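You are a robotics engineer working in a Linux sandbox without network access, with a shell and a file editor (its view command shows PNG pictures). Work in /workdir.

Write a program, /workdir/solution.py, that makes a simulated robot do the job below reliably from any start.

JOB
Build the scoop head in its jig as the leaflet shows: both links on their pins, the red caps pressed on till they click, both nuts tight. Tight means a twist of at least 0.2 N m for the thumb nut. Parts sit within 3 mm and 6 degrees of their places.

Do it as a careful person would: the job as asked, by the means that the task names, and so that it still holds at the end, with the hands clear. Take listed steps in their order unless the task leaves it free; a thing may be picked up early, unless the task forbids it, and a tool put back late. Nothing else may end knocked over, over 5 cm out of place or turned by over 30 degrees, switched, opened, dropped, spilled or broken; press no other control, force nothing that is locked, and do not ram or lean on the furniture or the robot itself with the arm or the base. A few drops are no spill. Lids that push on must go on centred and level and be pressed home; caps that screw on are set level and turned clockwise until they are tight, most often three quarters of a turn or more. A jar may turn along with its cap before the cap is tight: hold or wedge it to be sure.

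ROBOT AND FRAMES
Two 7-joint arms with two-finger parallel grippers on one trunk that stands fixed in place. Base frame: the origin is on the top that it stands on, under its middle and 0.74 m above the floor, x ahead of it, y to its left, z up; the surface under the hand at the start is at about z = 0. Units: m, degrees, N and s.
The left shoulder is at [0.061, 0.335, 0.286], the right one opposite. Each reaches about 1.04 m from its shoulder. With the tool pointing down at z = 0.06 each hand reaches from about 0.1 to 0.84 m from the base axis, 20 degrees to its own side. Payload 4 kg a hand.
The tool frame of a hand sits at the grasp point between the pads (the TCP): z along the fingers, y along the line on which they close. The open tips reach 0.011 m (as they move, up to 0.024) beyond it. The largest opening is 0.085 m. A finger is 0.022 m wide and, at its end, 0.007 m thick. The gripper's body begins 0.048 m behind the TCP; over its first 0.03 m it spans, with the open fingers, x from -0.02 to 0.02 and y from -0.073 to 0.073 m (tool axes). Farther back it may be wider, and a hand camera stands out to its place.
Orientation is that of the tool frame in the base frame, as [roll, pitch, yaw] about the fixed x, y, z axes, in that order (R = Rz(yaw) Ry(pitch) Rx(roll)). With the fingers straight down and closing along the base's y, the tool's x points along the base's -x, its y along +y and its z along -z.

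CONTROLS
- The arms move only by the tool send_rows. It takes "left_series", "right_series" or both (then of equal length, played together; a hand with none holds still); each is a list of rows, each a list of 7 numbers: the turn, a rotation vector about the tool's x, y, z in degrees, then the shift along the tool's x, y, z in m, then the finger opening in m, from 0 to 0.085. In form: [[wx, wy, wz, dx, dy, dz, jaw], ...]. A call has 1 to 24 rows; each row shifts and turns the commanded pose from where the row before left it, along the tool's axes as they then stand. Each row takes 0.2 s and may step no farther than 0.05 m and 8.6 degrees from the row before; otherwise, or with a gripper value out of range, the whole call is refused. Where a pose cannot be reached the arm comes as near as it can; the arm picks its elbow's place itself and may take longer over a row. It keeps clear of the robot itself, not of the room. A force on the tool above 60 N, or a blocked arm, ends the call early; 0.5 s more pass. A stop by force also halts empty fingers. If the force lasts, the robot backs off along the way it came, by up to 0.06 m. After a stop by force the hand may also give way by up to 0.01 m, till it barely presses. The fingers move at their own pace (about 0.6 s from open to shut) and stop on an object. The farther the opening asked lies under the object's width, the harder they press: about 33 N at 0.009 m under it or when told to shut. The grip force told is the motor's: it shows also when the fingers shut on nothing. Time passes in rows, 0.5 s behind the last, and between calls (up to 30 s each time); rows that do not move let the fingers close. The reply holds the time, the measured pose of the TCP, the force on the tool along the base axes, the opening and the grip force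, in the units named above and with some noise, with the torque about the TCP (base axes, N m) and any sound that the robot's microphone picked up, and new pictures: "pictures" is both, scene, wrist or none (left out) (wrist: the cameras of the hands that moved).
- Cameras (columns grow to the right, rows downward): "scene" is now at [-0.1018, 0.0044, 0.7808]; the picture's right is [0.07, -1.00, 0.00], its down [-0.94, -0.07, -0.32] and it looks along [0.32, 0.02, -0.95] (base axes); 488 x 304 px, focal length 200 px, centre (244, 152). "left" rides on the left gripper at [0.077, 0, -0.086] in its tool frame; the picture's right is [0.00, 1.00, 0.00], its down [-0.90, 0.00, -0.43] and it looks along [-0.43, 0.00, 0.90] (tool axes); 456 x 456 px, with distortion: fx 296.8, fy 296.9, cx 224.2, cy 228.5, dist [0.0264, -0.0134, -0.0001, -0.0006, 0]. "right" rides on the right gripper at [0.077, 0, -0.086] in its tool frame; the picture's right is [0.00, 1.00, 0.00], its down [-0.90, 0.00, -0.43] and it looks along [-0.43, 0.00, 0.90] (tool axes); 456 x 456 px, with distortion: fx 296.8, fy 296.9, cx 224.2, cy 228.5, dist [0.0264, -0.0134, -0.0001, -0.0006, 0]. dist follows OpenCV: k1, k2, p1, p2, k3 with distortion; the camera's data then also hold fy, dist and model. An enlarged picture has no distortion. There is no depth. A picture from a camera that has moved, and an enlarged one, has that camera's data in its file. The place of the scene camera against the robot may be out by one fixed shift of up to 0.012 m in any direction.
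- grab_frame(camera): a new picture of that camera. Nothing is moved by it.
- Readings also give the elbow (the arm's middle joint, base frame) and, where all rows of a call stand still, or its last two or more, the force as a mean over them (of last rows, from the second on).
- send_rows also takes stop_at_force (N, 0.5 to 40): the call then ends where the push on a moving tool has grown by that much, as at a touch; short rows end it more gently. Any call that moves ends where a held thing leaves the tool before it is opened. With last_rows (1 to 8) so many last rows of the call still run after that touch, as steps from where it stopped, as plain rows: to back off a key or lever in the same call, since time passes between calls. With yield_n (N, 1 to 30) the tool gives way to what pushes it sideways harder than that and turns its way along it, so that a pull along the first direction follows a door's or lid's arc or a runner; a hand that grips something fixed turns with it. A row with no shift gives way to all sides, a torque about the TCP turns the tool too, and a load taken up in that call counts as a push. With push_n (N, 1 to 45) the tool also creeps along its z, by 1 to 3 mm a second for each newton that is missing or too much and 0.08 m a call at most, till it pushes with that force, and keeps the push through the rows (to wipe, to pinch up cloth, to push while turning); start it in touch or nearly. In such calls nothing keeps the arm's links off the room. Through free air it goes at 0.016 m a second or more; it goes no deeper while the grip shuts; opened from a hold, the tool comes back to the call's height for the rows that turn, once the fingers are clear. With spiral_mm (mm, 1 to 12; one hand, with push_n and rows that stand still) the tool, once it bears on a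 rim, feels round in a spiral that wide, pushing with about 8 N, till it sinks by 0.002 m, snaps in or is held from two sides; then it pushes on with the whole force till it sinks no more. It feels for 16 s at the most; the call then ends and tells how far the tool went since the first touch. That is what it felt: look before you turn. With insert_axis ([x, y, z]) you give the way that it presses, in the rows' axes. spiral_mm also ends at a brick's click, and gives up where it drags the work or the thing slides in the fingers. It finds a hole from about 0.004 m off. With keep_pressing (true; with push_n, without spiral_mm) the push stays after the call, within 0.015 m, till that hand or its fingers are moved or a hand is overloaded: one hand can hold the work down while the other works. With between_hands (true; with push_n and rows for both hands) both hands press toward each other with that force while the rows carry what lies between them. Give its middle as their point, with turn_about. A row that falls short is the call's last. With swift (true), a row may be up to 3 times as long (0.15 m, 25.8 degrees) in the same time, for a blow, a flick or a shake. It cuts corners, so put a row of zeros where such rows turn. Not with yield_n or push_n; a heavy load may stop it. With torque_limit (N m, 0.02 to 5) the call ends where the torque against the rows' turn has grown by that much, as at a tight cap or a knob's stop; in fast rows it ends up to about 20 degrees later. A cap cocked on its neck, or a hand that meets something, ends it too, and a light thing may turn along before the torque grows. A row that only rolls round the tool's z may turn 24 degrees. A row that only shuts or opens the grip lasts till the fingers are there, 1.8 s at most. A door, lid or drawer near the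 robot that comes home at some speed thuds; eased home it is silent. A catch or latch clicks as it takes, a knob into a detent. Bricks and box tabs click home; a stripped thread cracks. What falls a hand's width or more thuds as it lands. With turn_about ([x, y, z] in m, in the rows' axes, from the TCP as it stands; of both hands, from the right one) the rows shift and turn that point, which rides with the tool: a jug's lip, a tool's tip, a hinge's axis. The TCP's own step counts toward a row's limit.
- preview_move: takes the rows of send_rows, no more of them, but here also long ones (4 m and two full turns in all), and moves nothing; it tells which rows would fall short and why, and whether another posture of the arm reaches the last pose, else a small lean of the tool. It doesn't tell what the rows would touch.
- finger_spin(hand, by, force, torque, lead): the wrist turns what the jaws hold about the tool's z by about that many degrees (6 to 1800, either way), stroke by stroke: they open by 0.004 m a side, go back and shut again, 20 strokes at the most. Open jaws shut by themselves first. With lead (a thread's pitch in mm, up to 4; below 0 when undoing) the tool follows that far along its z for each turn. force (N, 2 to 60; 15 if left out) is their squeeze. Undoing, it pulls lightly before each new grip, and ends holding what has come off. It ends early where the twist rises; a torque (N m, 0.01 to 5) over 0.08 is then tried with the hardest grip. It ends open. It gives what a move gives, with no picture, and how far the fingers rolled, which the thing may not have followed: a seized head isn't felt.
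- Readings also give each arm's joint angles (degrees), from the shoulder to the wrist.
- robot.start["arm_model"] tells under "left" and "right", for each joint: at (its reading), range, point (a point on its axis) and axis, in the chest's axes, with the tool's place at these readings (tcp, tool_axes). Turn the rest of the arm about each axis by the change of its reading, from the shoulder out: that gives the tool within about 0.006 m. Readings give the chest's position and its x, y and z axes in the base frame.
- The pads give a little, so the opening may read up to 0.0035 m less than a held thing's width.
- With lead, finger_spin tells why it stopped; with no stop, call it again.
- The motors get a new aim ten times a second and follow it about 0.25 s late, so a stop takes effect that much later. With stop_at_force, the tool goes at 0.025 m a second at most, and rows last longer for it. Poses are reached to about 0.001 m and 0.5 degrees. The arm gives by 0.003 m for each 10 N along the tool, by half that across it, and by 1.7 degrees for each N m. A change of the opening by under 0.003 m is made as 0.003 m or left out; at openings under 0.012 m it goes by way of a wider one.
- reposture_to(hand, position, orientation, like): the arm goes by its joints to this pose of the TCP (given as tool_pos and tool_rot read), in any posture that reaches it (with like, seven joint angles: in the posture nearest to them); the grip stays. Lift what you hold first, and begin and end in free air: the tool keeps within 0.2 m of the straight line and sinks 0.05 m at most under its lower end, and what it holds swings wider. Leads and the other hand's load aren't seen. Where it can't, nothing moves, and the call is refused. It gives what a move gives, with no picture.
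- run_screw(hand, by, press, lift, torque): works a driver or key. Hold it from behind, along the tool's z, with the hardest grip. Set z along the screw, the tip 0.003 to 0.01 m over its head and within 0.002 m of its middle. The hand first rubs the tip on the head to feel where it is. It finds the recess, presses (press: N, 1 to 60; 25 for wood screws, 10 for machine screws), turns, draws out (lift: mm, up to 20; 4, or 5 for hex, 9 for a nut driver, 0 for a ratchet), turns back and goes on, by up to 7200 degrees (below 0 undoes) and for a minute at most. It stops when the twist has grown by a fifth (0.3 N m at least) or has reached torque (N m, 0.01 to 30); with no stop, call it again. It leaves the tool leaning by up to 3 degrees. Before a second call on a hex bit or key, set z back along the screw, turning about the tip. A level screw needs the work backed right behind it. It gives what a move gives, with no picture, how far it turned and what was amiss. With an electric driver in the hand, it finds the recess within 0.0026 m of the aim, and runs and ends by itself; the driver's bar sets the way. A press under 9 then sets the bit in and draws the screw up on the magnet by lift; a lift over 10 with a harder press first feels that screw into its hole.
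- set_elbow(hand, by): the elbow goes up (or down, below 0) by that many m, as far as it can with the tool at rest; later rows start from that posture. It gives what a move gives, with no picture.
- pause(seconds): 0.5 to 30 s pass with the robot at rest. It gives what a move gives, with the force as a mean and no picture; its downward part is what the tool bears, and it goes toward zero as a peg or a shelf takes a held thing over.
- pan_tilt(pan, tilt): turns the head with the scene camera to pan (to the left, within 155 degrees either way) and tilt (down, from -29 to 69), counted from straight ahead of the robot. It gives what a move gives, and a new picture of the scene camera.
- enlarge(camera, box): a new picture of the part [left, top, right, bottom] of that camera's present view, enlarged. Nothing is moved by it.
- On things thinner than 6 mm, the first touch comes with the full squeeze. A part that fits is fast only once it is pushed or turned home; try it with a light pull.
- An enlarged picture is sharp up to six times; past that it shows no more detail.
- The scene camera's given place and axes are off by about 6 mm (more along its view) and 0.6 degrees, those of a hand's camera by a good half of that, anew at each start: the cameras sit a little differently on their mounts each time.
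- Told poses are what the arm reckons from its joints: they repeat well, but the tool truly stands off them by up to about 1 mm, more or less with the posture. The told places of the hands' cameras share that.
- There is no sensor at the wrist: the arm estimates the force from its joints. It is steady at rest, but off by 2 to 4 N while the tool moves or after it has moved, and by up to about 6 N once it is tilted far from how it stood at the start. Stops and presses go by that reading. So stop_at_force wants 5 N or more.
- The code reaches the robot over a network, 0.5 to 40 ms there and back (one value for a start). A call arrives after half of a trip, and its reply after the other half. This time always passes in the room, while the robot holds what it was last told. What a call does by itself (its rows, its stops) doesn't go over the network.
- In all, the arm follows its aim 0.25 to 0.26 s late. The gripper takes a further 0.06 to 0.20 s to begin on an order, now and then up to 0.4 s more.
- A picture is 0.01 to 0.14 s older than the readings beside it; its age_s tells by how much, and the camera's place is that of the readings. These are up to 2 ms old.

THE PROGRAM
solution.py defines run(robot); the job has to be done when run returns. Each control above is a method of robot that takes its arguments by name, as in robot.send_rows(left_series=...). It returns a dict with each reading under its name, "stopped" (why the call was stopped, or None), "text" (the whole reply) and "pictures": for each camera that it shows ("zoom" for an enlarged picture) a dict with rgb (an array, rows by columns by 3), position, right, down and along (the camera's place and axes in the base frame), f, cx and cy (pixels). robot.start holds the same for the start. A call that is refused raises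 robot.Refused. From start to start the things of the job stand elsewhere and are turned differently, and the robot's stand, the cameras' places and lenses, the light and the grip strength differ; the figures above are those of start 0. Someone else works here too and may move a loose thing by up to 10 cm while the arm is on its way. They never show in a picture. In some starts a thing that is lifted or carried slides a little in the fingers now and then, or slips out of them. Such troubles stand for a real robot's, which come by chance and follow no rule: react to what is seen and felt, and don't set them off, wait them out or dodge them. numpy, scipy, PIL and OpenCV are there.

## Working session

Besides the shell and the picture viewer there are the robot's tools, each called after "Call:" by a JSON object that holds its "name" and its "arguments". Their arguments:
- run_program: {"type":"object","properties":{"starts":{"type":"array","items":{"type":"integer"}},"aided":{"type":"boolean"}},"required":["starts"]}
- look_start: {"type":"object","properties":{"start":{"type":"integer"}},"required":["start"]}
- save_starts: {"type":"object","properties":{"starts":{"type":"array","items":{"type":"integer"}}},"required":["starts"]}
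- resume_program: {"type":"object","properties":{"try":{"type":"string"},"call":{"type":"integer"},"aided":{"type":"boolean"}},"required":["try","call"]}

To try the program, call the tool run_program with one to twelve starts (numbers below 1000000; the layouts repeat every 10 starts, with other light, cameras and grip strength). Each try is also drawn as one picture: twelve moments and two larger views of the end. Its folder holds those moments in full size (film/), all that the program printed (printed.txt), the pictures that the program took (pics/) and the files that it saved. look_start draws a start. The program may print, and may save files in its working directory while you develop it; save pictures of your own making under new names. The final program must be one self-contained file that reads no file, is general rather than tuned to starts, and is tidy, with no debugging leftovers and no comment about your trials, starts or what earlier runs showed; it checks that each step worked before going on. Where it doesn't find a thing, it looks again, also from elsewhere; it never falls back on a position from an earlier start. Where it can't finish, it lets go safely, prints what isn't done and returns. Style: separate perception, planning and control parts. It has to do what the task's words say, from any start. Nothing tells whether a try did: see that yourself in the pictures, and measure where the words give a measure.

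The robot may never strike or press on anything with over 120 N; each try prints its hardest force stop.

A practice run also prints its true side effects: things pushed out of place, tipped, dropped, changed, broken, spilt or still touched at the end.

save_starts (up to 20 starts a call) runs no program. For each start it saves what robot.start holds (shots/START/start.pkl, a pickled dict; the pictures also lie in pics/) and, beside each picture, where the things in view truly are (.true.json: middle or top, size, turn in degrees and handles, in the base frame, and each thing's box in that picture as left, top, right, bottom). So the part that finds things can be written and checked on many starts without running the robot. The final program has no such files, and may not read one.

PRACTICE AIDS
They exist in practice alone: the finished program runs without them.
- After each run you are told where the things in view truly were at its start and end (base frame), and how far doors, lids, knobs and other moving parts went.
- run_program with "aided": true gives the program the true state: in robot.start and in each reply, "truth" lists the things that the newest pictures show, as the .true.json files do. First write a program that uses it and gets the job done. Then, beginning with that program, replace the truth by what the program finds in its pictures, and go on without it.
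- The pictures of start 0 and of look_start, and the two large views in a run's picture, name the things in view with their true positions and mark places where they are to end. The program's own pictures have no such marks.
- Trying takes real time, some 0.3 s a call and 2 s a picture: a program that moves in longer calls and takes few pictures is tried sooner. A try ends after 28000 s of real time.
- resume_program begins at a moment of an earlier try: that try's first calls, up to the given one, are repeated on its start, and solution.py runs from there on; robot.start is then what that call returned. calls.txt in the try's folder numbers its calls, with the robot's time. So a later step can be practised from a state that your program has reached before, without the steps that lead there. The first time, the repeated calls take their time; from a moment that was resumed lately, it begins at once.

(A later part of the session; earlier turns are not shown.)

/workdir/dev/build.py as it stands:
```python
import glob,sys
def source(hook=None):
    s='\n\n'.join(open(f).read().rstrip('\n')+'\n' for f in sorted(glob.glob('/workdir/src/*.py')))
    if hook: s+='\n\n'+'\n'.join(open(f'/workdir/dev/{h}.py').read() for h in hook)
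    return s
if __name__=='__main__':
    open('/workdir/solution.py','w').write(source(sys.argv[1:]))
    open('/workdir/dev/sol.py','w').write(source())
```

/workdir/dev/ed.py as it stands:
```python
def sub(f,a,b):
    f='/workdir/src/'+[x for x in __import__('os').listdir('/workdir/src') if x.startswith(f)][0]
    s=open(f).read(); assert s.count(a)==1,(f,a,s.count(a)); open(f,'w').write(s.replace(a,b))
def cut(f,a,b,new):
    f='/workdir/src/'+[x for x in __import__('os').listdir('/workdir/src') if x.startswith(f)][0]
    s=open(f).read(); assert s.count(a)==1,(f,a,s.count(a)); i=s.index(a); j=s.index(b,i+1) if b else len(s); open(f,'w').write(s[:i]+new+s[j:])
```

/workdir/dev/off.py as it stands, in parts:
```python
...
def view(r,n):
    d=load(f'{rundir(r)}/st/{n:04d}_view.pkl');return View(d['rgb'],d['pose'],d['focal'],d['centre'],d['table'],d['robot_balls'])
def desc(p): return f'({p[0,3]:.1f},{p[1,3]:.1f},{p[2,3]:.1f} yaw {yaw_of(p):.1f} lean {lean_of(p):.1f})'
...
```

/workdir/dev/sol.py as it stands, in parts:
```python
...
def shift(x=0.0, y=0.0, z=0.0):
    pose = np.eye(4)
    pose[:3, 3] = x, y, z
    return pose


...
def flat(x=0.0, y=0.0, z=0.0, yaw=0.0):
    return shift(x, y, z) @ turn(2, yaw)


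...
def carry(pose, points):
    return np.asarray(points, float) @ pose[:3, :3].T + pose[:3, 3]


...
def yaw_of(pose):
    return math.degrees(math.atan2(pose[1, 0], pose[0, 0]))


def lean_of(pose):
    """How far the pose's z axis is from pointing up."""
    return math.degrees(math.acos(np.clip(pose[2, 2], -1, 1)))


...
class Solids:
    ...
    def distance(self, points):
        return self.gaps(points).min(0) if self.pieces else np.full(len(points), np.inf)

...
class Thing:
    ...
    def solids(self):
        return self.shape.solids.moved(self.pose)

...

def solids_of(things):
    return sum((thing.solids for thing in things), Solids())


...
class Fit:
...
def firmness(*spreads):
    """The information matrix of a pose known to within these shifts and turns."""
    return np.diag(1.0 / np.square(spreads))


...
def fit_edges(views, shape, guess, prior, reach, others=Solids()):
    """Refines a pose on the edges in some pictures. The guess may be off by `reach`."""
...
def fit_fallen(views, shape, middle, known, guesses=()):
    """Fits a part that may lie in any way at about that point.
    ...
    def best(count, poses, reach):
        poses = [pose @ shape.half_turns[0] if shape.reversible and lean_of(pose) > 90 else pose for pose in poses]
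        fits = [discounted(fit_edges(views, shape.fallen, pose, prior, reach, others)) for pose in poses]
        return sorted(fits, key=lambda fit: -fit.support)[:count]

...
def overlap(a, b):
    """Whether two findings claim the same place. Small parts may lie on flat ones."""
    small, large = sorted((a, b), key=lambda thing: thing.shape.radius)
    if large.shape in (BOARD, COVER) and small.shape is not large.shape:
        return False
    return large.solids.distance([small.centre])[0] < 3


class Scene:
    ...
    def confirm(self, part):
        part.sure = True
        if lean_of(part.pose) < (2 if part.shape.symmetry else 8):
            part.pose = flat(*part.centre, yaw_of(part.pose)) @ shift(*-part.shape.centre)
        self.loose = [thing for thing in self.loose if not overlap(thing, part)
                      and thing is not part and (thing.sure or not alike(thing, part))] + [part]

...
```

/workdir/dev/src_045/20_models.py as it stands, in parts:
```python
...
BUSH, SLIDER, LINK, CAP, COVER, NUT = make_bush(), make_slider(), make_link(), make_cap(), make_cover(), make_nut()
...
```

View /workdir/pics/a.png

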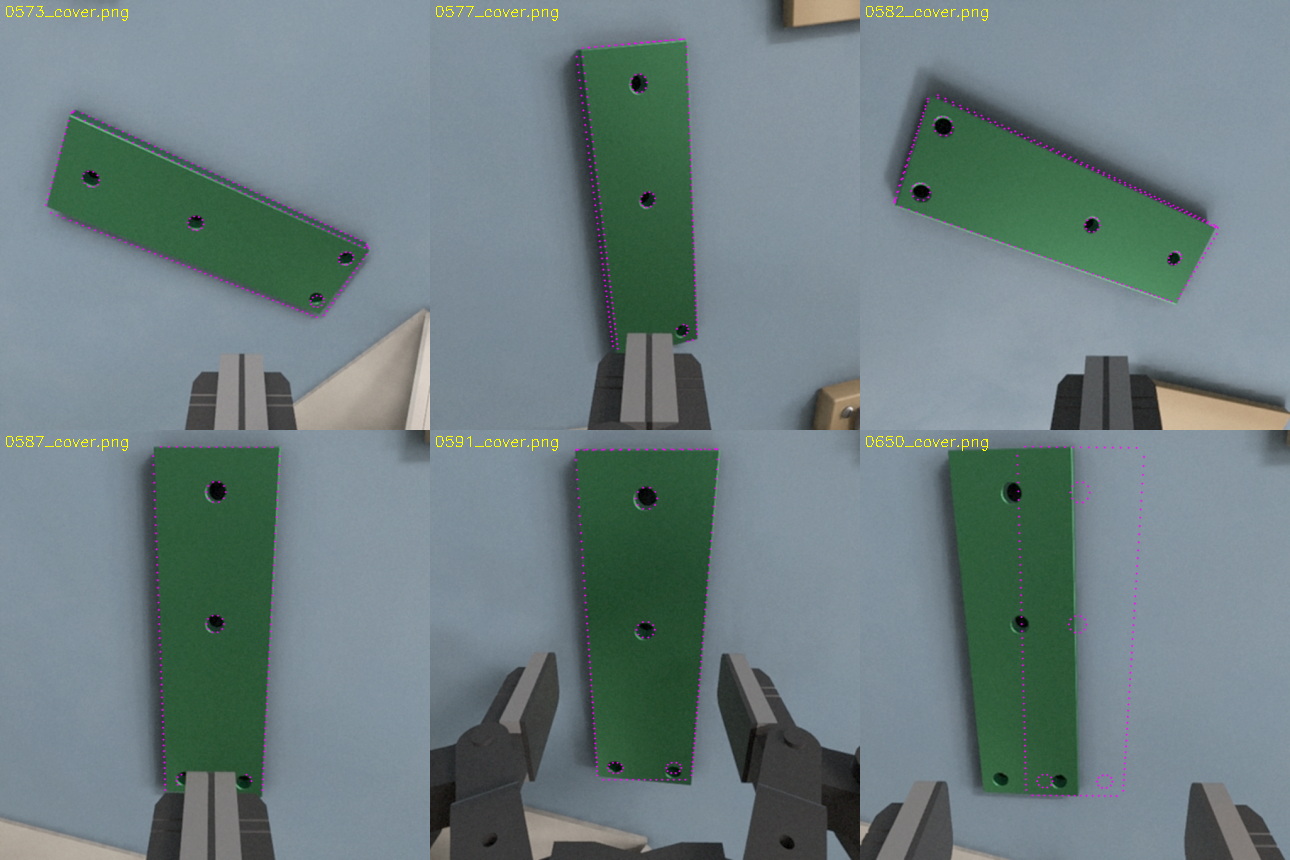

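```bash
cd /workdir; grep -n "^def \|^class " src/30_perception.py | head -50; sed -n '/^def fit_edges/,/^# The colour that gives/p' src/30_perception.py
```

```text
8:def table_colour(rgb):
16:def colour_flags(rgb, table):
48:def without_lines(mask, width):
54:class View:
128:def colour_scores(view, shape, poses):
135:def search_colours(view, shape, anchor, span, rest=np.eye(4)):
162:def colour_match(view, thing):
183:class Fit:
190:def firmness(*spreads):
195:def seek_edges(view, pixels, normals, reach):
217:def match_edges(view, shape, pose, reach, others):
241:def edge_errors(match, pose):
252:def shows_hole(view, pose):
259:def fit_edges(views, shape, guess, prior, reach, others=Solids()):
288:def lookalikes(shape, things):
293:def outline_planes(view, shape, paint, middle, known):
321:def floor_under(things, middle, radius):
327:def fit_between(planes, shape, rotations, middle, floor):
348:def outline_guesses(views, shape, paint, middle, known):
373:def colours_show(view, thing, others):
381:def is_gone(view, thing):
387:def fit_fallen(views, shape, middle, known, guesses=()):
420:class Table:
433:def find_table(view):
451:def find_leaflet(view, table):
476:def either_way(shape, pose):
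481:def best_fit(views, shape, guesses, prior, reach, others=Solids()):
486:def resting_level(view, shape, point):
494:def identify(view, shape, point, rest):
510:def find_things(view, shapes, table):
529:def alike(a, b):
534:def overlap(a, b):
542:class Scene:
742:def fit_loose(views, part, others):
761:def fit_held(view, held, tool):
782:def calibrate(mount, sightings):
def fit_edges(views, shape, guess, prior, reach, others=Solids()):
    """Refines a pose on the edges in some pictures. The guess may be off by `reach`."""
    pose, information, support = guess, np.zeros((6, 6)), 0.0
    others = others.grown(0.3)
    for window in (reach, reach / 2, max(reach / 4, 0.6), 0.6):
        matches = [match for view in views if (match := match_edges(view, shape, pose, window, others))]
        if not matches:
            return Fit(guess, np.zeros((6, 6)), 0.0)
        for _ in range(4):
            information, gradient, found, expected = np.zeros((6, 6)), np.zeros(6), 0.0, 0.0
            for match in matches:
                errors, slopes = edge_errors(match, pose)
                noise = math.hypot(0.4, shape.roughness * match["scale"])
                agreement = match["trust"] / (1 + (errors / max(noise, match["window"] / 4)) ** 2)
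                weights = match["weights"] * agreement / noise ** 2 * min(1.0, 30 / match["weights"].sum())
                information += slopes.T @ (slopes * weights[:, None])
                gradient += slopes.T @ (errors * weights)
                found += match["weights"] @ ((abs(errors) < 2 * noise) & (match["trust"] > 0.15))
                expected += match["weights"].sum()
            pose = pose @ from_step(-np.linalg.solve(information + prior,
                                                     gradient + prior @ to_step(inv(guess) @ pose)))
            support = found / expected
    if shape in (CAP, CAP.fallen) and any(shows_hole(view, pose) for view in views):
        support /= 2
    return Fit(pose, information, support, sum(match["shown"] for match in matches) / len(views))


# ---- finding how a thing lies from its outline ------------------------------

def lookalikes(shape, things):
    """The things that have the shape's colour."""
    return [thing for thing in things if thing.shape.patch_paints[0] == shape.patch_paints[0]]


def outline_planes(view, shape, paint, middle, known):
    """The planes through the eye that touch the patch of a colour round a point, facing outward."""
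    count, ray = 48, middle - view.eye
    spacing = (1.2 * shape.radius + 20) / count
    ticks = np.arange(-count, count + 1) * spacing
    across = np.linalg.svd(ray[None])[2][1:]
    rays = ray + np.stack(np.meshgrid(ticks, ticks, indexing="ij"), -1) @ across
    flags = view.flags_at(view.eye + rays, view.colours)
    shown, unknown = flags & paint > 0, flags == BLOCKED
    unknown[shown] = solids_of(lookalikes(shape, known)).grown(1).hide(view.eye, view.eye + 1.6 * rays[shown])
    mask = cv2.morphologyEx((shown & ~unknown).astype(np.uint8), cv2.MORPH_CLOSE, np.ones((3, 3)))
    size = round(0.26 * shape.sizes[0] / spacing)
    mask = without_lines(mask, size)
    labels = cv2.connectedComponents(mask)[1]
    nearness = np.exp(-(ticks[:, None] ** 2 + ticks ** 2) / shape.radius ** 2)
    sizes = np.bincount(labels.ravel(), (nearness * mask).ravel())
    cells = np.argwhere((sizes > 0.2 * sizes.max())[labels])
    if len(cells) < 20:
        return np.empty((0, 4))
    ways = circle(0, 0, 1, 20)
    ends = tuple(cells[(cells @ ways.T).argmax(0)].T)
    cut = cv2.dilate(np.pad(unknown[1:-1, 1:-1], 1, constant_values=True).astype(np.uint8), np.ones((size + 4,) * 2))
    outward = ways @ across
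    normals = outward - ray * ((outward * rays[ends]).sum(1) / (ray @ ray))[:, None]
    normals /= np.linalg.norm(normals, axis=1)[:, None]
    return np.c_[normals, -normals @ view.eye][cut[ends] == 0]


def floor_under(things, middle, radius):
    """The height of the lowest ground round a point."""
    ring, solids = middle[:2] + circle(0, 0, radius, 6), solids_of(things)
    return next((z for z in np.arange(middle[2], 0, -1) if (solids.distance(at_height(ring, z)) < 0.5).all()), 0.0)


def fit_between(planes, shape, rotations, middle, floor):
    """For each rotation, the pose that fits best between the planes and the floor, and by how much it misses."""
    def reach(normals, corners):
        return ((normals @ rotations).astype(np.float32) @ (corners - shape.centre).T.astype(np.float32)).max(2)

    down = np.array([(0, 0, -1.0)] * 3)
    normals = np.r_[planes[:, :3], down]
    gaps = -np.c_[planes @ (*middle, 1) + reach(planes[:, :3], shape.painted_corners),
                  reach(down, shape.corners) + floor - middle[2]]
    weights, slack = np.ones_like(gaps), 0.03 * shape.radius + 0.5
    for _ in range(4):
        stiffness = np.einsum("nj,ja,jb->nab", weights, normals, normals, optimize=True) + 0.02 * np.eye(3)
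        steps = np.linalg.solve(stiffness, ((weights * gaps) @ normals)[..., None])[..., 0]
        errors = (gaps - steps @ normals.T) / slack
        weights = 1 / (1 + errors ** 2)
        weights[errors[:, -1] < 0, -3:] = 5
    poses = np.tile(np.eye(4), (len(rotations), 1, 1))
    poses[:, :3, :3], poses[:, :3, 3] = rotations, middle + steps - rotations @ shape.centre
    return poses, np.log1p(errors[:, :-2] ** 2).mean(1)


def outline_guesses(views, shape, paint, middle, known):
    """Unlike poses in which the shape has about the outline that the views show round a point."""
    def best_of(rotations, count, nudges):
        misses = fit_between(planes, shape, rotations, middle, floor)[1]
        for _ in range(count):
            best = rotations[misses.argmin()]
            misses[(rotations * best).sum(1)[:, 0 if shape.symmetry else 2:].min(1) > 0.92] = np.inf
            for size in (5, 2):
                nearby = Rotation.from_rotvec(size * nudges, degrees=True).as_matrix() @ best
                poses, errors = fit_between(planes, shape, nearby, middle, floor)
                best = nearby[errors.argmin()]
            yield poses[errors.argmin()]

    planes = np.concatenate([outline_planes(view, shape, paint, middle, known) for view in views])
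    if len(planes) < 6:
        return
    floor = floor_under(known, middle, 0.6 * shape.radius)
    angles = itertools.product(range(0, 360, 15), range(0, 91 if shape.reversible else 181, 15),
                               range(0, shape.symmetry or 1, 15))
    nudges = np.array(list(itertools.product((0, -1, 1), repeat=3)))
    yield from best_of(Rotation.from_euler("ZYZ", list(angles), degrees=True).as_matrix(), 16, nudges)
    for rest in shape.rests:
        yield from best_of(np.array([turn(2, yaw)[:3, :3] @ rest for yaw in range(0, 360, 10)]), 2, nudges[:3])


def colours_show(view, thing, others):
    """Whether a thing's colours, however it lies, show where it is not hidden."""
    points = carry(thing.pose, thing.shape.marks)
    flags = view.flags_at(points, view.colours)
    flags = flags[(flags != BLOCKED) & ~others.hide(view.eye, points)]
    return len(flags) > 0.3 * len(points) and (flags & np.bitwise_or.reduce(thing.shape.patch_paints) > 0).mean() > 0.55


def is_gone(view, thing):
    """Whether a picture shows the bare table where a thing was, and round about."""
    points = carry(thing.pose, thing.shape.marks)[:, None] + at_height(np.r_[circle(0, 0, 7, 6), [(0, 0)]], 0)
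    return (view.flags_at(points, view.colours) & BLUE > 0).mean() > 0.93


def fit_fallen(views, shape, middle, known, guesses=()):
    """Fits a part that may lie in any way at about that point.

    The support is less for a pose that is sunk into things or hidden by them.
    """
    def discounted(fit):
        corners = carry(fit.pose, shape.corners)
        sunk = -min(corners[:, 2].min(), others.distance(corners).min())
        return replace(fit, support=fit.support * min(1.0, fit.shown / 0.55) - 0.04 * max(0.0, sunk - 1))

    def best(count, poses, reach):
        poses = [pose @ shape.half_turns[0] if shape.reversible and lean_of(pose) > 90 else pose for pose in poses]
        fits = [discounted(fit_edges(views, shape.fallen, pose, prior, reach, others)) for pose in poses]
        return sorted(fits, key=lambda fit: -fit.support)[:count]

    def view_by_view(pose):
        """Judges a pose by each view alone, since the views may disagree by a little."""
        fits = [fit_edges([view], shape.fallen, pose, firmness(*[0.5] * 6), 1.2, others) for view in views]
        support = np.average([fit.support for fit in fits], weights=[fit.shown + 0.01 for fit in fits])
        return discounted(Fit(pose, fits[0].information, support, np.mean([fit.shown for fit in fits])))

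    others = solids_of(known).grown(-1)
    prior, wide = firmness(3, 3, 3, 8, 8, 8 if shape.symmetry else 0.1), 2 + shape.radius / 15
    fits = best(6, [pose for paint in shape.patch_paints
                    for pose in outline_guesses(views, shape, paint, middle, known)], wide) + best(2, guesses, wide)
    fits += best(3, [fit.pose @ half for fit in fits[:2] + fits[6:] for half in shape.half_turns], wide)
    return max((view_by_view(fit.pose) for fit in best(5, [fit.pose for fit in fits], 1.5)),
               key=lambda fit: fit.support, default=Fit(shift(*middle), np.zeros((6, 6)), 0.0))


# ---- the table and what stands on it ----------------------------------------

@dataclass
class Table:
    pose: np.ndarray
    half: np.ndarray

    def inset(self, points):
        """How far inside the edge of the top the points are."""
        return (self.half - abs(carry(inv(self.pose), points)[..., :2])).min(-1)

    def grid(self, spacing):
        xs, ys = (np.arange(spacing / 2 - half, half, spacing) for half in self.half)
        return carry(self.pose, at_height(np.array(list(itertools.product(xs, ys))), 0))


def find_table(view):
    mask = cv2.morphologyEx((view.flags & BLUE > 0).astype(np.uint8), cv2.MORPH_OPEN, np.ones((9, 9)))
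    outlines = cv2.findContours(mask, cv2.RETR_EXTERNAL, cv2.CHAIN_APPROX_SIMPLE)[0]
    largest = max(map(cv2.contourArea, outlines))
    pixels = np.concatenate([line[:, 0] for line in outlines if cv2.contourArea(line) > 0.04 * largest])
    hull = cv2.approxPolyDP(cv2.convexHull(pixels), 4, True)[:, 0]
    corners = view.ground(hull)[:, :2]
    sides = np.roll(corners, -1, 0) - corners
    weights = (sides ** 2).sum(1) * view.contains((hull + np.roll(hull, -1, 0)) / 2, 10)
    angles = np.degrees(np.arctan2(sides[:, 1], sides[:, 0]))
    offsets = wrap(4 * (angles - angles[:, None])) / 4
    votes = weights * (abs(offsets) < 3)
    best = votes.sum(1).argmax()
    axes = turn(2, angles[best] + np.average(offsets[best], weights=votes[best]))
    low, high = (pick(corners @ axes[:2, :2], axis=0) for pick in (np.min, np.max))
    return Table(axes @ shift(*(low + high) / 2), (high - low) / 2)


def find_leaflet(view, table):
    places = table.grid(20)
    places = places[table.inset(places) > 70]
    best_score, best = 0.0, None
    for yaw in range(0, 360, 4):
        poses = np.tile(turn(2, yaw), (len(places), 1, 1))
        poses[:, :3, 3] = places
        feet = places[:, None] + carry(poses[0], LEAFLET.corners * (1, 1, 0)) - places[0]
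        facing = (view.eye - places) @ poses[0, :3, 1] < 0
        poses = poses[(table.inset(feet).min(1) > -40) & facing]
        if len(poses):
            scores = colour_scores(view, LEAFLET, poses)
            if scores.max() > best_score:
                best_score, best = scores.max(), poses[scores.argmax()]
    if best_score < 0.7:
        return None
    return Thing(LEAFLET, fit_edges([view], LEAFLET, best, firmness(20, 20, 3, 0.3, 0.3, 4), 20).pose)


# The colour that gives each kind of thing away, and the range of its patch's area.
```

```bash
cd /workdir; sed -n 1,135p src/20_models.py | grep -n "rests" -B3 -A14 | head -70; cd dev; cat > _t.py <<'EOF'
from off import *
vs=[view('046_start95',n) for n in (573,577,582)]
for g in [flat(413.1,-396.5,0,94.2), flat(411,-396.5,0,94.2),flat(415,-396.5,0,94.2)]:
  for pr in (firmness(3,3,3,8,8,8),firmness(3,3,1,.3,.3,8)):
    f=fit_edges(vs,COVER.fallen,g,pr,4); f=fit_edges(vs,COVER.fallen,f.pose,pr,1.5)
    print(desc(f.pose),round(f.support,2),[round(fit_edges([v],COVER.fallen,f.pose,firmness(*[.5]*6),1.2).support,2) for v in vs])
f=fit_fallen(vs,COVER,np.array([417,-463,3.]),[]);print(desc(f.pose),f.support)
EOF
python3 _t.py; sed -n 1,40p drops.py
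```

```text
113-        return shape
114-
115-    @cached_property
116:    def rests(self):
117-        """The rotations in which it lies still on a table."""
118-        faces, downs = ConvexHull(self.corners).equations, []
119-        for face in faces[np.argsort(-faces @ (*self.centre, 1))]:
120-            foot = self.centre - face[:3] * (face @ (*self.centre, 1))
121-            down = face[:3] if self.symmetry else np.array([math.hypot(*face[:2]), 0, face[2]])
122-            if (faces @ (*foot, 1)).max() < 1 and all(down @ other < 0.99 for other in downs):
123-                downs.append(down)
124-        return [(turn(1, 180 - math.degrees(math.acos(np.clip(z, -1, 1))))
125-                 @ turn(2, -math.degrees(math.atan2(y, x))))[:3, :3] for x, y, z in downs]
126-
127-    @cached_property
128-    def half_turns(self):
129-        """Half turns about its middle, round its x, y and z axis; its outline hardly tells them apart."""
130-        middle = (self.painted_corners.min(0) + self.painted_corners.max(0)) / 2
(412.5,-396.4,0.2 yaw 94.2 lean 1.5) 0.81 [0.83, 0.87, 0.94]
(412.7,-396.4,0.1 yaw 94.2 lean 0.4) 0.79 [0.81, 0.87, 0.94]
(412.7,-396.5,-0.6 yaw 94.2 lean 0.9) 0.78 [0.79, 0.87, 0.97]
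(412.6,-396.5,-0.7 yaw 94.1 lean 0.3) 0.78 [0.77, 0.89, 0.97]
(413.4,-396.3,1.3 yaw 94.2 lean 3.0) 0.81 [0.77, 0.88, 0.84]
(412.7,-396.4,0.1 yaw 94.2 lean 0.4) 0.79 [0.82, 0.87, 0.94]
(413.1,-396.3,1.7 yaw 94.2 lean 6.7) 0.721449976259836
from off import *
def cases():
    out=[]
    for f in sorted(glob.glob('/workdir/runs/027_*/st/*_drop.pkl')):
        r=f.split('/')[3]; shape,t,ns,jig,loose=load(f)
        out.append(dict(r=r,shape=shape,t=t,ns=ns,jig=jig,loose=loose,c=np.array(t['centre'])*1000))
    return out
if __name__=='__main__':
    ims=[]
    for i,c in enumerate(cases()):
        print(i,c['r'],c['shape'],c['c'],c['t']['tilt'],c['t']['foot_top_z'],len(c['ns']))
        if c['ns']: ims.append(tag(crop(view(c['r'],c['ns'][0][0]),c['c'],c['shape'].radius+22,200),f"{i} {c['shape']}"))
    sheet(ims,c=8)
```

```bash
cd /workdir/dev; cat t_drop.py; cat exams.py | head -50; sed -n 60,114p ../src/20_models.py
```

```text
import os; os.environ['OMP_NUM_THREADS']='1'; os.environ['OPENBLAS_NUM_THREADS']='1'
from drops import *
C=cases(); NV=int(os.environ.get('NV',3))
def one(i):
    c=C[i]; sh=c['shape']
    if not c['ns']: return None
    sh={1:JAWS[1],8:JAWS[-1]}.get(i,sh)
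    rng=np.random.default_rng(i)
    views=[view(c['r'],n) for w,n in c['ns'][:NV]]
    mid=c['c']+rng.normal(0,4,3)
    jig=Thing(JIG,c['jig'])
    t=time.process_time()
    f=fit_fallen(views,sh,mid,[jig])
    if not f: print(i,sh,'none'); return None
    th=Thing(sh,f.pose)
    tilt=c['t']['tilt']; tilt=min(tilt,180-tilt) if sh.reversible else tilt
    bad=abs(lean_of(f.pose)-tilt)>6 or abs(th.centre-c['c']).max()>3
    print(i,sh,f'sup {f.support:.2f} lean {lean_of(f.pose):.0f} true {tilt} err',th.centre-c['c'],f'low {carry(f.pose,sh.corners)[:,2].min():.1f}',f't {time.process_time()-t:.1f}','BAD'*int(bad),flush=True)
    v=views[0]; v2=View(draw(v,[th],label=False),v.pose,v.focal,v.centre,v.table,v.robot_balls)
    return tag(crop(v2,c['c'],sh.radius+10,260,1),i)
if __name__=='__main__':
    from multiprocessing import Pool
    L=[int(a) for a in sys.argv[1:]] or range(len(C))
    with Pool(2) as p: ims=p.map(one,L,1)
    sheet([i for i in ims if i is not None],c=6)
"""all fit_fallen calls of aided runs, with truth"""
from off import *
import re
NAMES={'scoop jaw':('left jaw','right jaw'),'thumb nut':('nut',),'pin cap':('cap',),'cover plate':('cover',),'bush':('bush',),'link':('link',),'slider':('slider',)}
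def exams(r):
    d=rundir(r);tr={}
    for m in re.finditer(r'^\[(\d+) .*TRUE (.*?) \[(.*?)\] tilt (\S+)',open(d+'/log.txt').read(),re.M):
        for n in NAMES.get(m[2],()): tr.setdefault(n,[]).append(np.array(m[3].split(),float))
    jobs=sorted(glob.glob(d+'/st/*_job_*'))
    for f in sorted(glob.glob(d+'/st/*_fit_fallen_*')):
        n=int(os.path.basename(f)[:4]);ns,sh,guess,pose=load(f)
        sc=load([j for j in jobs if int(os.path.basename(j)[:4])<n][-1]).scene
        c=carry(pose,sh.centre);miss=min([math.dist(c,p) for p in tr.get(sh.name,[])]+[99])
        known=sc.assembly()+[t for t in sc.loose if t.shape is not sh and t.shape is not BOARD and not overlap(t,Thing(sh,pose))]
        yield dict(run=r,n=n,ns=ns[::-1],shape=sh,guess=guess,pose=pose,miss=miss,known=known)
        self.edges = np.r_[self.edges, edge_samples(start, end, self.grain / 2, weight)]

    def rim(self, outline, z, weight=1.0, closed=True):
        points = at_height(outline, z)
        for start, end in list(zip(points, np.roll(points, -1, 0)))[:None if closed else -1]:
            self.line(start, end, weight)

    def arc(self, x, y, radius, z, weight=1.0, first=0, last=360):
        count = max(10, int(radius * math.radians(last - first) / self.grain * 2))
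        angles = np.radians(first + (np.arange(count) + 0.5) / count * (last - first))
        c, s, one = np.cos(angles), np.sin(angles), np.ones(count)
        samples = np.c_[x + radius * c, y + radius * s, z * one, -s, c, 0 * one, weight * one]
        self.edges = np.r_[self.edges, samples]

    def wall(self, outline, bottom, top, weight=1.0):
        """An upright wall round a convex outline; where it turns away from the eye, it shows an edge."""
        self.walls.append((outline, Solids.prism(outline, bottom, top).pieces[0][:-2], bottom, top, weight))

    def rod(self, x, y, radius, bottom, top, weight=1.0, bevel=0.0):
        self.block(circle(x, y, radius), bottom, top, painted=not bevel)
        self.wall(circle(x, y, radius, 64), bottom, top - bevel, weight)

    def pin(self, x, y, bottom, top):
        self.rod(x, y, 2.97, bottom, top, 0.7, bevel=2)
        self.arc(x, y, 2, top)

    def dome(self, radius, bottom, top, weight=1.0):
        """The top slice of a ball about the z axis, whose outline depends on the eye."""
        ball = (radius ** 2 + (top - bottom) ** 2) / (2 * (top - bottom))
        self.block(circle(0, 0, 0.62 * radius), bottom, (bottom + top) / 2)
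        self.block(circle(0, 0, 0.5, 3), bottom, top)
        self.domes.append((np.array([0, 0, top - ball]), ball, bottom, weight))

    def edges_from(self, eye):
        found = [self.edges]
        for middle, radius, bottom, weight in self.domes:
            across, ring = np.linalg.svd((eye - middle)[None])[2][1:], circle(0, 0, 1, 60)
            points = middle + radius * ring @ across
            samples = np.c_[points, ring[:, ::-1] * (-1, 1) @ across, np.full(len(ring), weight)]
            found.append(samples[points[:, 2] > bottom + 0.3])
        for outline, planes, bottom, top, weight in self.walls:
            facing = planes @ (*eye, 1) > 0
            found += [edge_samples((*foot, bottom), (*foot, top), self.grain / 2, weight)
                      for foot in outline[facing != np.roll(facing, 1)]]
        edges = np.concatenate(found)
        edges[:, 6] = np.where(self.even, 1.0, edges[:, 6])
        return edges[edges[:, 6] > 0]

    @cached_property
    def fallen(self):
        """The shape as it is sought when any side may be up: all edges count alike and may be a little off."""
        shape = copy.copy(self)
        shape.even, shape.roughness = True, 0.3
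        return shape
```

```bash
cd /workdir/dev; python3 t_drop.py > o.txt 2>&1; cat > _e.py <<'EOF'
from ed import *
sub('20','''def solids_of(things):''','''def levelled(shape, pose):
    """The pose of a part, set upright about its middle."""
    return flat(*carry(pose, shape.centre), yaw_of(pose)) @ shift(*-shape.centre)


def solids_of(things):''')
sub('30','''            part.pose = flat(*part.centre, yaw_of(part.pose)) @ shift(*-part.shape.centre)
''','''            part.pose = levelled(part.shape, part.pose)
''')
sub('30','''for half in shape.half_turns], wide)
''','''for half in shape.half_turns], wide)
    fits += best(2, [levelled(shape, fit.pose) for fit in fits if 2 < lean_of(fit.pose) < 15], 3)
''')
sub('30','''    return large.solids.distance([small.centre])[0] < 3
''','''    return large.solids.distance([small.centre])[0] < 4.5
''')
EOF
python3 _e.py; cd ..; python3 dev/build.py; cd dev; python3 _t.py | tail -1; python3 t_drop.py > o2.txt 2>&1; diff <(sort -n o.txt | sed 's/ t [0-9.]*//') <(sort -n o2.txt | sed 's/ t [0-9.]*//'); grep -c . o2.txt; grep BAD o2.txt
```

```text
(412.5,-396.4,0.2 yaw 94.2 lean 1.5) 0.8701076501275649
1,37c1,37
< 0 <sol.Shape object at 0x7f523db84510> sup 0.98 lean 90 true 90 err [1.2 0.5 0.5] low 0.3 
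< 1 <sol.Shape object at 0x7f523db84510> sup 0.95 lean 90 true 90 err [ 0.5  1.3 -0.6] low -0.8 
< 2 <sol.Shape object at 0x7f523dfa3ce0> sup 0.94 lean 176 true 176 err [-1.   0.3  1.1] low 0.5 
< 3 <sol.Shape object at 0x7f523dfa3df0> sup 1.00 lean 1 true 0 err [ 0.3 -0.3 -0.5] low 21.1 
< 5 <sol.Shape object at 0x7f523daf9b50> sup 0.90 lean 21 true 23 err [-0.4  0.1 -2.5] low -2.4 
< 6 <sol.Shape object at 0x7f523dfe2690> sup 0.98 lean 1 true 0 err [-0.2  0.2 -0.8] low -0.4 
< 7 <sol.Shape object at 0x7f523d7c4140> sup 0.90 lean 178 true 180 err [-0.2 -0.2 -0.1] low -0.4 
< 8 <sol.Shape object at 0x7f523db849d0> sup 0.99 lean 1 true 0 err [-1.   0.5 -0.1] low -0.5 
< 9 <sol.Shape object at 0x7f523db849d0> sup 0.98 lean 90 true 90 err [-0.4  1.6 -0.2] low -0.2 
< 10 <sol.Shape object at 0x7f523dfa3df0> sup 0.99 lean 90 true 90 err [-0.3  0.  -1. ] low -1.1 
< 11 <sol.Shape object at 0x7f523d7c4140> sup 0.88 lean 3 true 0 err [ 0.3 -0.2  0.1] low -0.4 
< 12 <sol.Shape object at 0x7f523daf9a50> sup 0.97 lean 90 true 90 err [0.5 0.9 0.2] low 0.2 
< 13 <sol.Shape object at 0x7f523dfe2690> sup 1.00 lean 90 true 90 err [-0.4  0.2 -0.1] low -0.1 
< 14 <sol.Shape object at 0x7f523db84510> sup 0.97 lean 0 true 0 err [0.4 1.1 0.2] low 0.2 
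< 15 <sol.Shape object at 0x7f523db849d0> sup 0.96 lean 2 true 0 err [ 1.1 -0.2 -0.3] low -0.8 
< 16 <sol.Shape object at 0x7f523dfa3ce0> sup 0.84 lean 90 true 90 err [0.5 0.8 0.5] low 0.8 
< 17 <sol.Shape object at 0x7f523dfa3df0> sup 0.99 lean 14 true 15 err [-0.1  0.9  0.3] low 0.1 
< 18 <sol.Shape object at 0x7f523d7c4140> sup 0.83 lean 4 true 0 err [-0.7  0.9  0.1] low -0.5 
< 19 <sol.Shape object at 0x7f523daf9b50> sup 1.00 lean 2 true 0 err [ 0.3 -0.2 -0.6] low 20.6 
< 20 <sol.Shape object at 0x7f523daf9a50> sup 0.99 lean 88 true 88 err [ 0.4 -0.7 -0.4] low -0.6 
< 21 <sol.Shape object at 0x7f523dfe2690> sup 0.99 lean 0 true 0 err [ 0.9 -0.  -1. ] low -0.5 
< 22 <sol.Shape object at 0x7f523db84510> sup 0.89 lean 91 true 90 err [ 1.6 -0.4 -1.3] low -0.8 
< 23 <sol.Shape object at 0x7f523db849d0> sup 0.95 lean 2 true 0 err [ 0.3 -1.2  1. ] low -0.2 
< 24 <sol.Shape object at 0x7f523dfa3ce0> sup 0.98 lean 0 true 0 err [-0.1 -0.5  0.9] low 1.1 
< 25 <sol.Shape object at 0x7f523dfa3df0> sup 0.41 lean 65 true 80 err [  1.7 -22.8  22.8] low 1.9 BAD
< 26 <sol.Shape object at 0x7f523d7c4140> sup 0.93 lean 90 true 90 err [-0.4 -0.5  1. ] low 1.0 
< 27 <sol.Shape object at 0x7f523daf9a50> sup 1.00 lean 1 true 0 err [-0.2  0.6  0.3] low -0.4 
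< 28 <sol.Shape object at 0x7f523dfe2690> sup 0.97 lean 0 true 0 err [ 1.4  0.2 -1.8] low -1.3 
< 29 <sol.Shape object at 0x7f523d7c4140> sup 0.87 lean 1 true 0 err [-0.4 -0.9 -1.4] low -1.5 
< 30 <sol.Shape object at 0x7f523db84510> sup 0.89 lean 90 true 90 err [ 2.3  1.1 -1. ] low -0.5 
< 31 <sol.Shape object at 0x7f523db849d0> sup 0.98 lean 153 true 152 err [ 0.4 -0.7 -1. ] low -0.9 
< 32 <sol.Shape object at 0x7f523dfa3ce0> sup 1.00 lean 1 true 0 err [0.3 0.3 0.7] low 0.6 
< 33 <sol.Shape object at 0x7f523dfa3df0> sup 1.00 lean 0 true 0 err [ 0.1  0.2 -0.5] low 21.4 
< 34 <sol.Shape object at 0x7f523d7c4140> sup 0.89 lean 50 true 51 err [-0.8  0.6 -0.5] low 15.5 
< 35 <sol.Shape object at 0x7f523daf9b50> sup 0.99 lean 4 true 4 err [ 0.4 -0.   0.1] low -0.4 
< 36 <sol.Shape object at 0x7f523daf9a50> sup 0.70 lean 90 true 90 err [0.4 0.4 0.3] low 0.3 
< 37 <sol.Shape object at 0x7f523dfe2690> sup 1.00 lean 0 true 0 err [-0.5  0.2 -0.3] low 0.2 
---
> 0 <sol.Shape object at 0x7f19a5018510> sup 0.98 lean 90 true 90 err [1.2 0.5 0.5] low 0.3 
> 1 <sol.Shape object at 0x7f19a5018510> sup 0.95 lean 90 true 90 err [ 0.5  1.3 -0.6] low -0.8 
> 2 <sol.Shape object at 0x7f19a5357ce0> sup 0.94 lean 176 true 176 err [-1.   0.3  1.1] low 0.5 
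> 3 <sol.Shape object at 0x7f19a5357df0> sup 1.00 lean 1 true 0 err [ 0.3 -0.3 -0.5] low 21.1 
> 5 <sol.Shape object at 0x7f19a4f89b50> sup 0.90 lean 21 true 23 err [-0.4  0.1 -2.5] low -2.4 
> 6 <sol.Shape object at 0x7f19a5396690> sup 0.98 lean 1 true 0 err [-0.2  0.2 -0.8] low -0.4 
> 7 <sol.Shape object at 0x7f19a4b68140> sup 0.90 lean 178 true 180 err [-0.2 -0.2 -0.1] low -0.4 
> 8 <sol.Shape object at 0x7f19a50189d0> sup 0.99 lean 1 true 0 err [-1.   0.5 -0.1] low -0.5 
> 9 <sol.Shape object at 0x7f19a50189d0> sup 0.98 lean 90 true 90 err [-0.4  1.6 -0.2] low -0.2 
> 10 <sol.Shape object at 0x7f19a5357df0> sup 0.99 lean 90 true 90 err [-0.3  0.  -1. ] low -1.1 
> 11 <sol.Shape object at 0x7f19a4b68140> sup 0.88 lean 3 true 0 err [ 0.3 -0.2  0.1] low -0.4 
> 12 <sol.Shape object at 0x7f19a4f89a50> sup 0.97 lean 90 true 90 err [0.5 0.9 0.2] low 0.2 
> 13 <sol.Shape object at 0x7f19a5396690> sup 1.00 lean 90 true 90 err [-0.4  0.2 -0.1] low -0.1 
> 14 <sol.Shape object at 0x7f19a5018510> sup 0.97 lean 0 true 0 err [0.4 1.1 0.2] low 0.2 
> 15 <sol.Shape object at 0x7f19a50189d0> sup 0.97 lean 0 true 0 err [ 0.8 -0.4 -0.3] low -0.2 
> 16 <sol.Shape object at 0x7f19a5357ce0> sup 0.84 lean 90 true 90 err [0.5 0.8 0.5] low 0.8 
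> 17 <sol.Shape object at 0x7f19a5357df0> sup 0.99 lean 14 true 15 err [-0.1  0.9  0.3] low 0.1 
> 18 <sol.Shape object at 0x7f19a4b68140> sup 0.84 lean 4 true 0 err [-0.8  1.   0.1] low -0.6 
> 19 <sol.Shape object at 0x7f19a4f89b50> sup 1.00 lean 2 true 0 err [ 0.3 -0.2 -0.6] low 20.6 
> 20 <sol.Shape object at 0x7f19a4f89a50> sup 0.99 lean 88 true 88 err [ 0.4 -0.7 -0.4] low -0.6 
> 21 <sol.Shape object at 0x7f19a5396690> sup 0.99 lean 0 true 0 err [ 0.9 -0.  -1. ] low -0.5 
> 22 <sol.Shape object at 0x7f19a5018510> sup 0.89 lean 91 true 90 err [ 1.6 -0.4 -1.3] low -0.8 
> 23 <sol.Shape object at 0x7f19a50189d0> sup 0.96 lean 0 true 0 err [ 0.3 -0.9  0.6] low 0.6 
> 24 <sol.Shape object at 0x7f19a5357ce0> sup 0.98 lean 0 true 0 err [-0.1 -0.5  0.9] low 1.1 
> 25 <sol.Shape object at 0x7f19a5357df0> sup 0.41 lean 65 true 80 err [  1.7 -22.8  22.8] low 1.9 BAD
> 26 <sol.Shape object at 0x7f19a4b68140> sup 0.93 lean 90 true 90 err [-0.4 -0.5  1. ] low 1.0 
> 27 <sol.Shape object at 0x7f19a4f89a50> sup 1.00 lean 1 true 0 err [-0.2  0.6  0.3] low -0.4 
> 28 <sol.Shape object at 0x7f19a5396690> sup 0.97 lean 0 true 0 err [ 1.4  0.2 -1.8] low -1.3 
> 29 <sol.Shape object at 0x7f19a4b68140> sup 0.87 lean 1 true 0 err [-0.4 -0.9 -1.4] low -1.5 
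> 30 <sol.Shape object at 0x7f19a5018510> sup 0.89 lean 90 true 90 err [ 2.3  1.1 -1. ] low -0.5 
> 31 <sol.Shape object at 0x7f19a50189d0> sup 0.98 lean 153 true 152 err [ 0.4 -0.7 -1. ] low -0.9 
> 32 <sol.Shape object at 0x7f19a5357ce0> sup 1.00 lean 1 true 0 err [0.3 0.3 0.7] low 0.6 
> 33 <sol.Shape object at 0x7f19a5357df0> sup 1.00 lean 0 true 0 err [ 0.1  0.2 -0.5] low 21.4 
> 34 <sol.Shape object at 0x7f19a4b68140> sup 0.89 lean 50 true 51 err [-0.8  0.6 -0.5] low 15.5 
> 35 <sol.Shape object at 0x7f19a4f89b50> sup 0.99 lean 4 true 4 err [ 0.4 -0.   0.1] low -0.4 
> 36 <sol.Shape object at 0x7f19a4f89a50> sup 0.70 lean 90 true 90 err [0.4 0.4 0.3] low 0.3 
> 37 <sol.Shape object at 0x7f19a5396690> sup 1.00 lean 0 true 0 err [-0.5  0.2 -0.3] low 0.2 
37
25 <sol.Shape object at 0x7f19a5357df0> sup 0.41 lean 65 true 80 err [  1.7 -22.8  22.8] low 1.9 t 1.2 BAD
```

```bash
cd /workdir; L=runs/046_start98/log.txt; n=$(grep -n 'cover slipped out' $L | head -1 | cut -d: -f1); sed -n "$((n-2)),$((n+150))p" $L | grep -v 'pause\|search\|calibrate' | cut -c1-230 | grep -v '\. send_rows [lr] [0-9]*  \[\|fit jig\|fit slider\|fit left\|fit right' | head -70
```

```text
[366 554s t=458] aim left cover 
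[367 559s t=462]   !! Trouble the cover slipped out
[368 559s t=462] === STEP cover
[384 566s t=462]   update 0.3 s board 160,-511,-1; board 327,317,0; nut 132,161,0; nut 404,-204,-0
[384 569s t=462]   suspects 384 2.3 s ['[ 224. -116.   79.] 85']
[384 569s t=462] examine right 
[384 569s t=462] make_way left 
[385 573s t=468]   make_way -> True 4.3s
[389 583s t=481]   . reposture_to r   [ 366.4 -256.7  236. ] [179.7   0.   81.9] w 20.0 F [-0.6  1.5  1. ] | 
[392 587s t=485]   update 0.0 s board 160,-511,-1; board 327,317,0; nut 132,161,0; nut 404,-204,-0
[393 589s t=485]     fit_fallen cover [393] (196.5,-167.8,74.3 yaw -111.5 lean 36.7) d [ -26.98  -51.99   -4.65  -18.19   38.73 -105.27] sup 0.94
[398 600s t=497]   update 0.1 s board 160,-511,-1; nut 404,-204,-0; board 326,317,0; nut 132,156,0
[399 603s t=497]     fit_fallen cover [399, 393] (196.2,-167.1,76.2 yaw -111.9 lean 37.2) d [ -26.49  -59.24   -8.23  -19.5    38.76 -105.84] sup 0.96
[403 610s t=505]   update 0.1 s board 160,-511,-1; nut 404,-204,-0; board 326,317,0; nut 135,158,13
[404 614s t=505]     fit_fallen cover [404, 399, 393] (196.2,-167.0,76.1 yaw -111.9 lean 37.5) d [ -26.76  -59.8    -8.91  -19.35   39.28 -105.64] sup 0.97
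[404 614s t=505] choose  (0.0,0.0,71.0 yaw 0.0 lean 0.0)
[404 614s t=505]   !! Trouble no way was found to take the cover
[404 614s t=505] === STEP cover
[420 625s t=505]   update 0.3 s board 160,-511,-1; nut 404,-204,-0; board 329,319,-0; nut 132,161,0
[420 627s t=505]   suspects 420 1.7 s []
[423 636s t=515]   update 0.0 s board 160,-511,-1; board 329,319,-0; nut 132,161,0; nut 407,-204,-0
[423 637s t=515]   suspects 423 0.6 s ['[ 220. -107.   77.] 18']
[429 652s t=526]   update 0.0 s board 160,-511,-1; board 329,319,-0; nut 132,161,0; nut 407,-204,-0
[429 652s t=526]   suspects 429 0.0 s []
[434 666s t=537]   update 0.0 s board 160,-511,-1; board 329,319,-0; nut 132,161,0; nut 408,-204,0
[434 667s t=537]   suspects 434 0.7 s []
[438 676s t=545]   update 0.1 s board 329,319,-0; nut 132,161,0; nut 408,-204,0; board 165,-507,1
[438 676s t=545]   suspects 438 0.0 s []
[442 688s t=558]   . reposture_to l   [-82.  399.7 244.7] [180.    0.5  60. ] w 0.0 F [-1.1 -2.5 -0.2] | 
[444 691s t=560]   update 0.2 s board 329,319,-0; nut 132,161,0; nut 408,-204,0; board 165,-507,1
[444 691s t=560]   suspects 444 0.0 s []
[449 706s t=573]   . reposture_to r   [ -27.  -163.   231.7] [179.7  25.5 179.9] w 20.0 F [-1.5 -1.2  0.5] | 
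[452 711s t=575]   update 0.1 s nut 408,-204,0; board 165,-507,1; board 316,313,1; nut 127,158,0
[452 711s t=575]   suspects 452 0.0 s []
[457 730s t=592]   . reposture_to r   [-107.9 -419.1  232.2] [-179.4   24.4  -90.6] w 20.0 F [-0.6  0.3 -0.1] | 
[462 737s t=599]   update 0.0 s nut 408,-204,0; board 316,313,1; nut 127,158,0; board 160,-511,-1
[462 737s t=599]   suspects 462 0.0 s []
[466 752s t=613]   . reposture_to l   [ 84.8 152.6 212. ] [179.8 -25.2 120.3] w 0.0 F [-0.5 -2.7  0.2] | 
[468 753s t=614]   update 0.0 s nut 408,-204,0; board 316,313,1; board 160,-511,-1; nut 131,161,1
[468 753s t=614]   suspects 468 0.0 s []
[473 764s t=623]   update 0.0 s nut 408,-204,0; board 316,313,1; nut 131,161,1; board 161,-512,-1
[473 765s t=623]   suspects 473 0.6 s ['[ 221. -107.   83.] 24']
[477 777s t=634]   . reposture_to r   [ 334.9 -689.7  246.3] [-179.9   -0.2    0. ] w 20.0 F [-0.1  0.5 -0.7] | 
[479 779s t=635]   update 0.0 s nut 408,-204,0; board 316,313,1; nut 131,161,1; board 161,-511,-1
[479 779s t=635]   suspects 479 0.0 s []
[495 787s t=635]   update 0.2 s board 161,-511,-1; board 329,319,-1; nut 132,161,0; nut 404,-204,-0
[495 788s t=635]   suspects 495 1.3 s []
[499 796s t=644]   update 0.0 s board 161,-511,-1; board 329,319,-1; nut 407,-204,0; nut 130,160,0
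[499 796s t=644]   suspects 499 0.7 s ['[ 221. -106.   77.] 11']
[502 801s t=649]   update 0.0 s board 329,319,-1; nut 407,-204,0; nut 130,160,0; board 162,-511,0
[502 801s t=649]   suspects 502 0.0 s []
[505 809s t=654]   update 0.1 s nut 407,-204,0; nut 130,160,0; board 162,-511,0; board 325,319,-1
[505 810s t=654]   suspects 505 0.6 s []
[508 817s t=660]   update 0.1 s nut 407,-204,0; nut 130,160,0; board 325,319,-1; board 160,-511,-1; board -160,-445,0
[508 818s t=660]   suspects 508 0.6 s ['[579. 274.  34.] 13']
[508 818s t=660] examine left 
[511 823s t=663]   update 0.1 s nut 407,-204,0; nut 130,160,0; board 325,319,-1; board 160,-511,-1; board -160,-445,0
[512 825s t=663]     fit_fallen cover [512] (602.3,352.1,16.1 yaw 82.5 lean 82.5) d [ 23.18  78.23 -18.37 -99.13  -8.01 102.73] sup 0.47
[514 832s t=670]   . reposture_to l   [595.8 306.  180.9] [172.8  -0.2 -14.6] w 0.0 F [-1.7 -1.2 -0.2] | 
[517 841s t=679]   . reposture_to l   [610.2 360.4 205.6] [-159.9    0.  -179.9] w 0.0 F [-1.5 -2.4 -0.7] | 
[519 843s t=680]   update 0.1 s nut 407,-204,0; nut 130,160,0; board 325,319,-1; board 160,-511,-1; board -160,-445,0; nut 618,339,22
[520 845s t=680]     fit_fallen cover [520, 512] (624.8,332.5,14.5 yaw -31.7 lean 65.2) d [ 30.58  12.21 -59.06  23.78  61.8  -31.94] sup 0.38
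[520 845s t=680]   !! Trouble the cover is not where it seemed to be
[524 857s t=692]   . reposture_to l   [ 61.6 528.8 242.1] [-160.     0.1  -72.6] w 0.0 F [-2.7 -1.5 -1. ] | 
[528 864s t=698]   update 0.1 s nut 407,-204,0; nut 130,160,0; board 325,319,-1; board 160,-511,-1; board -160,-445,0; nut 618,339,22
[528 864s t=698]   suspects 528 0.0 s []
```

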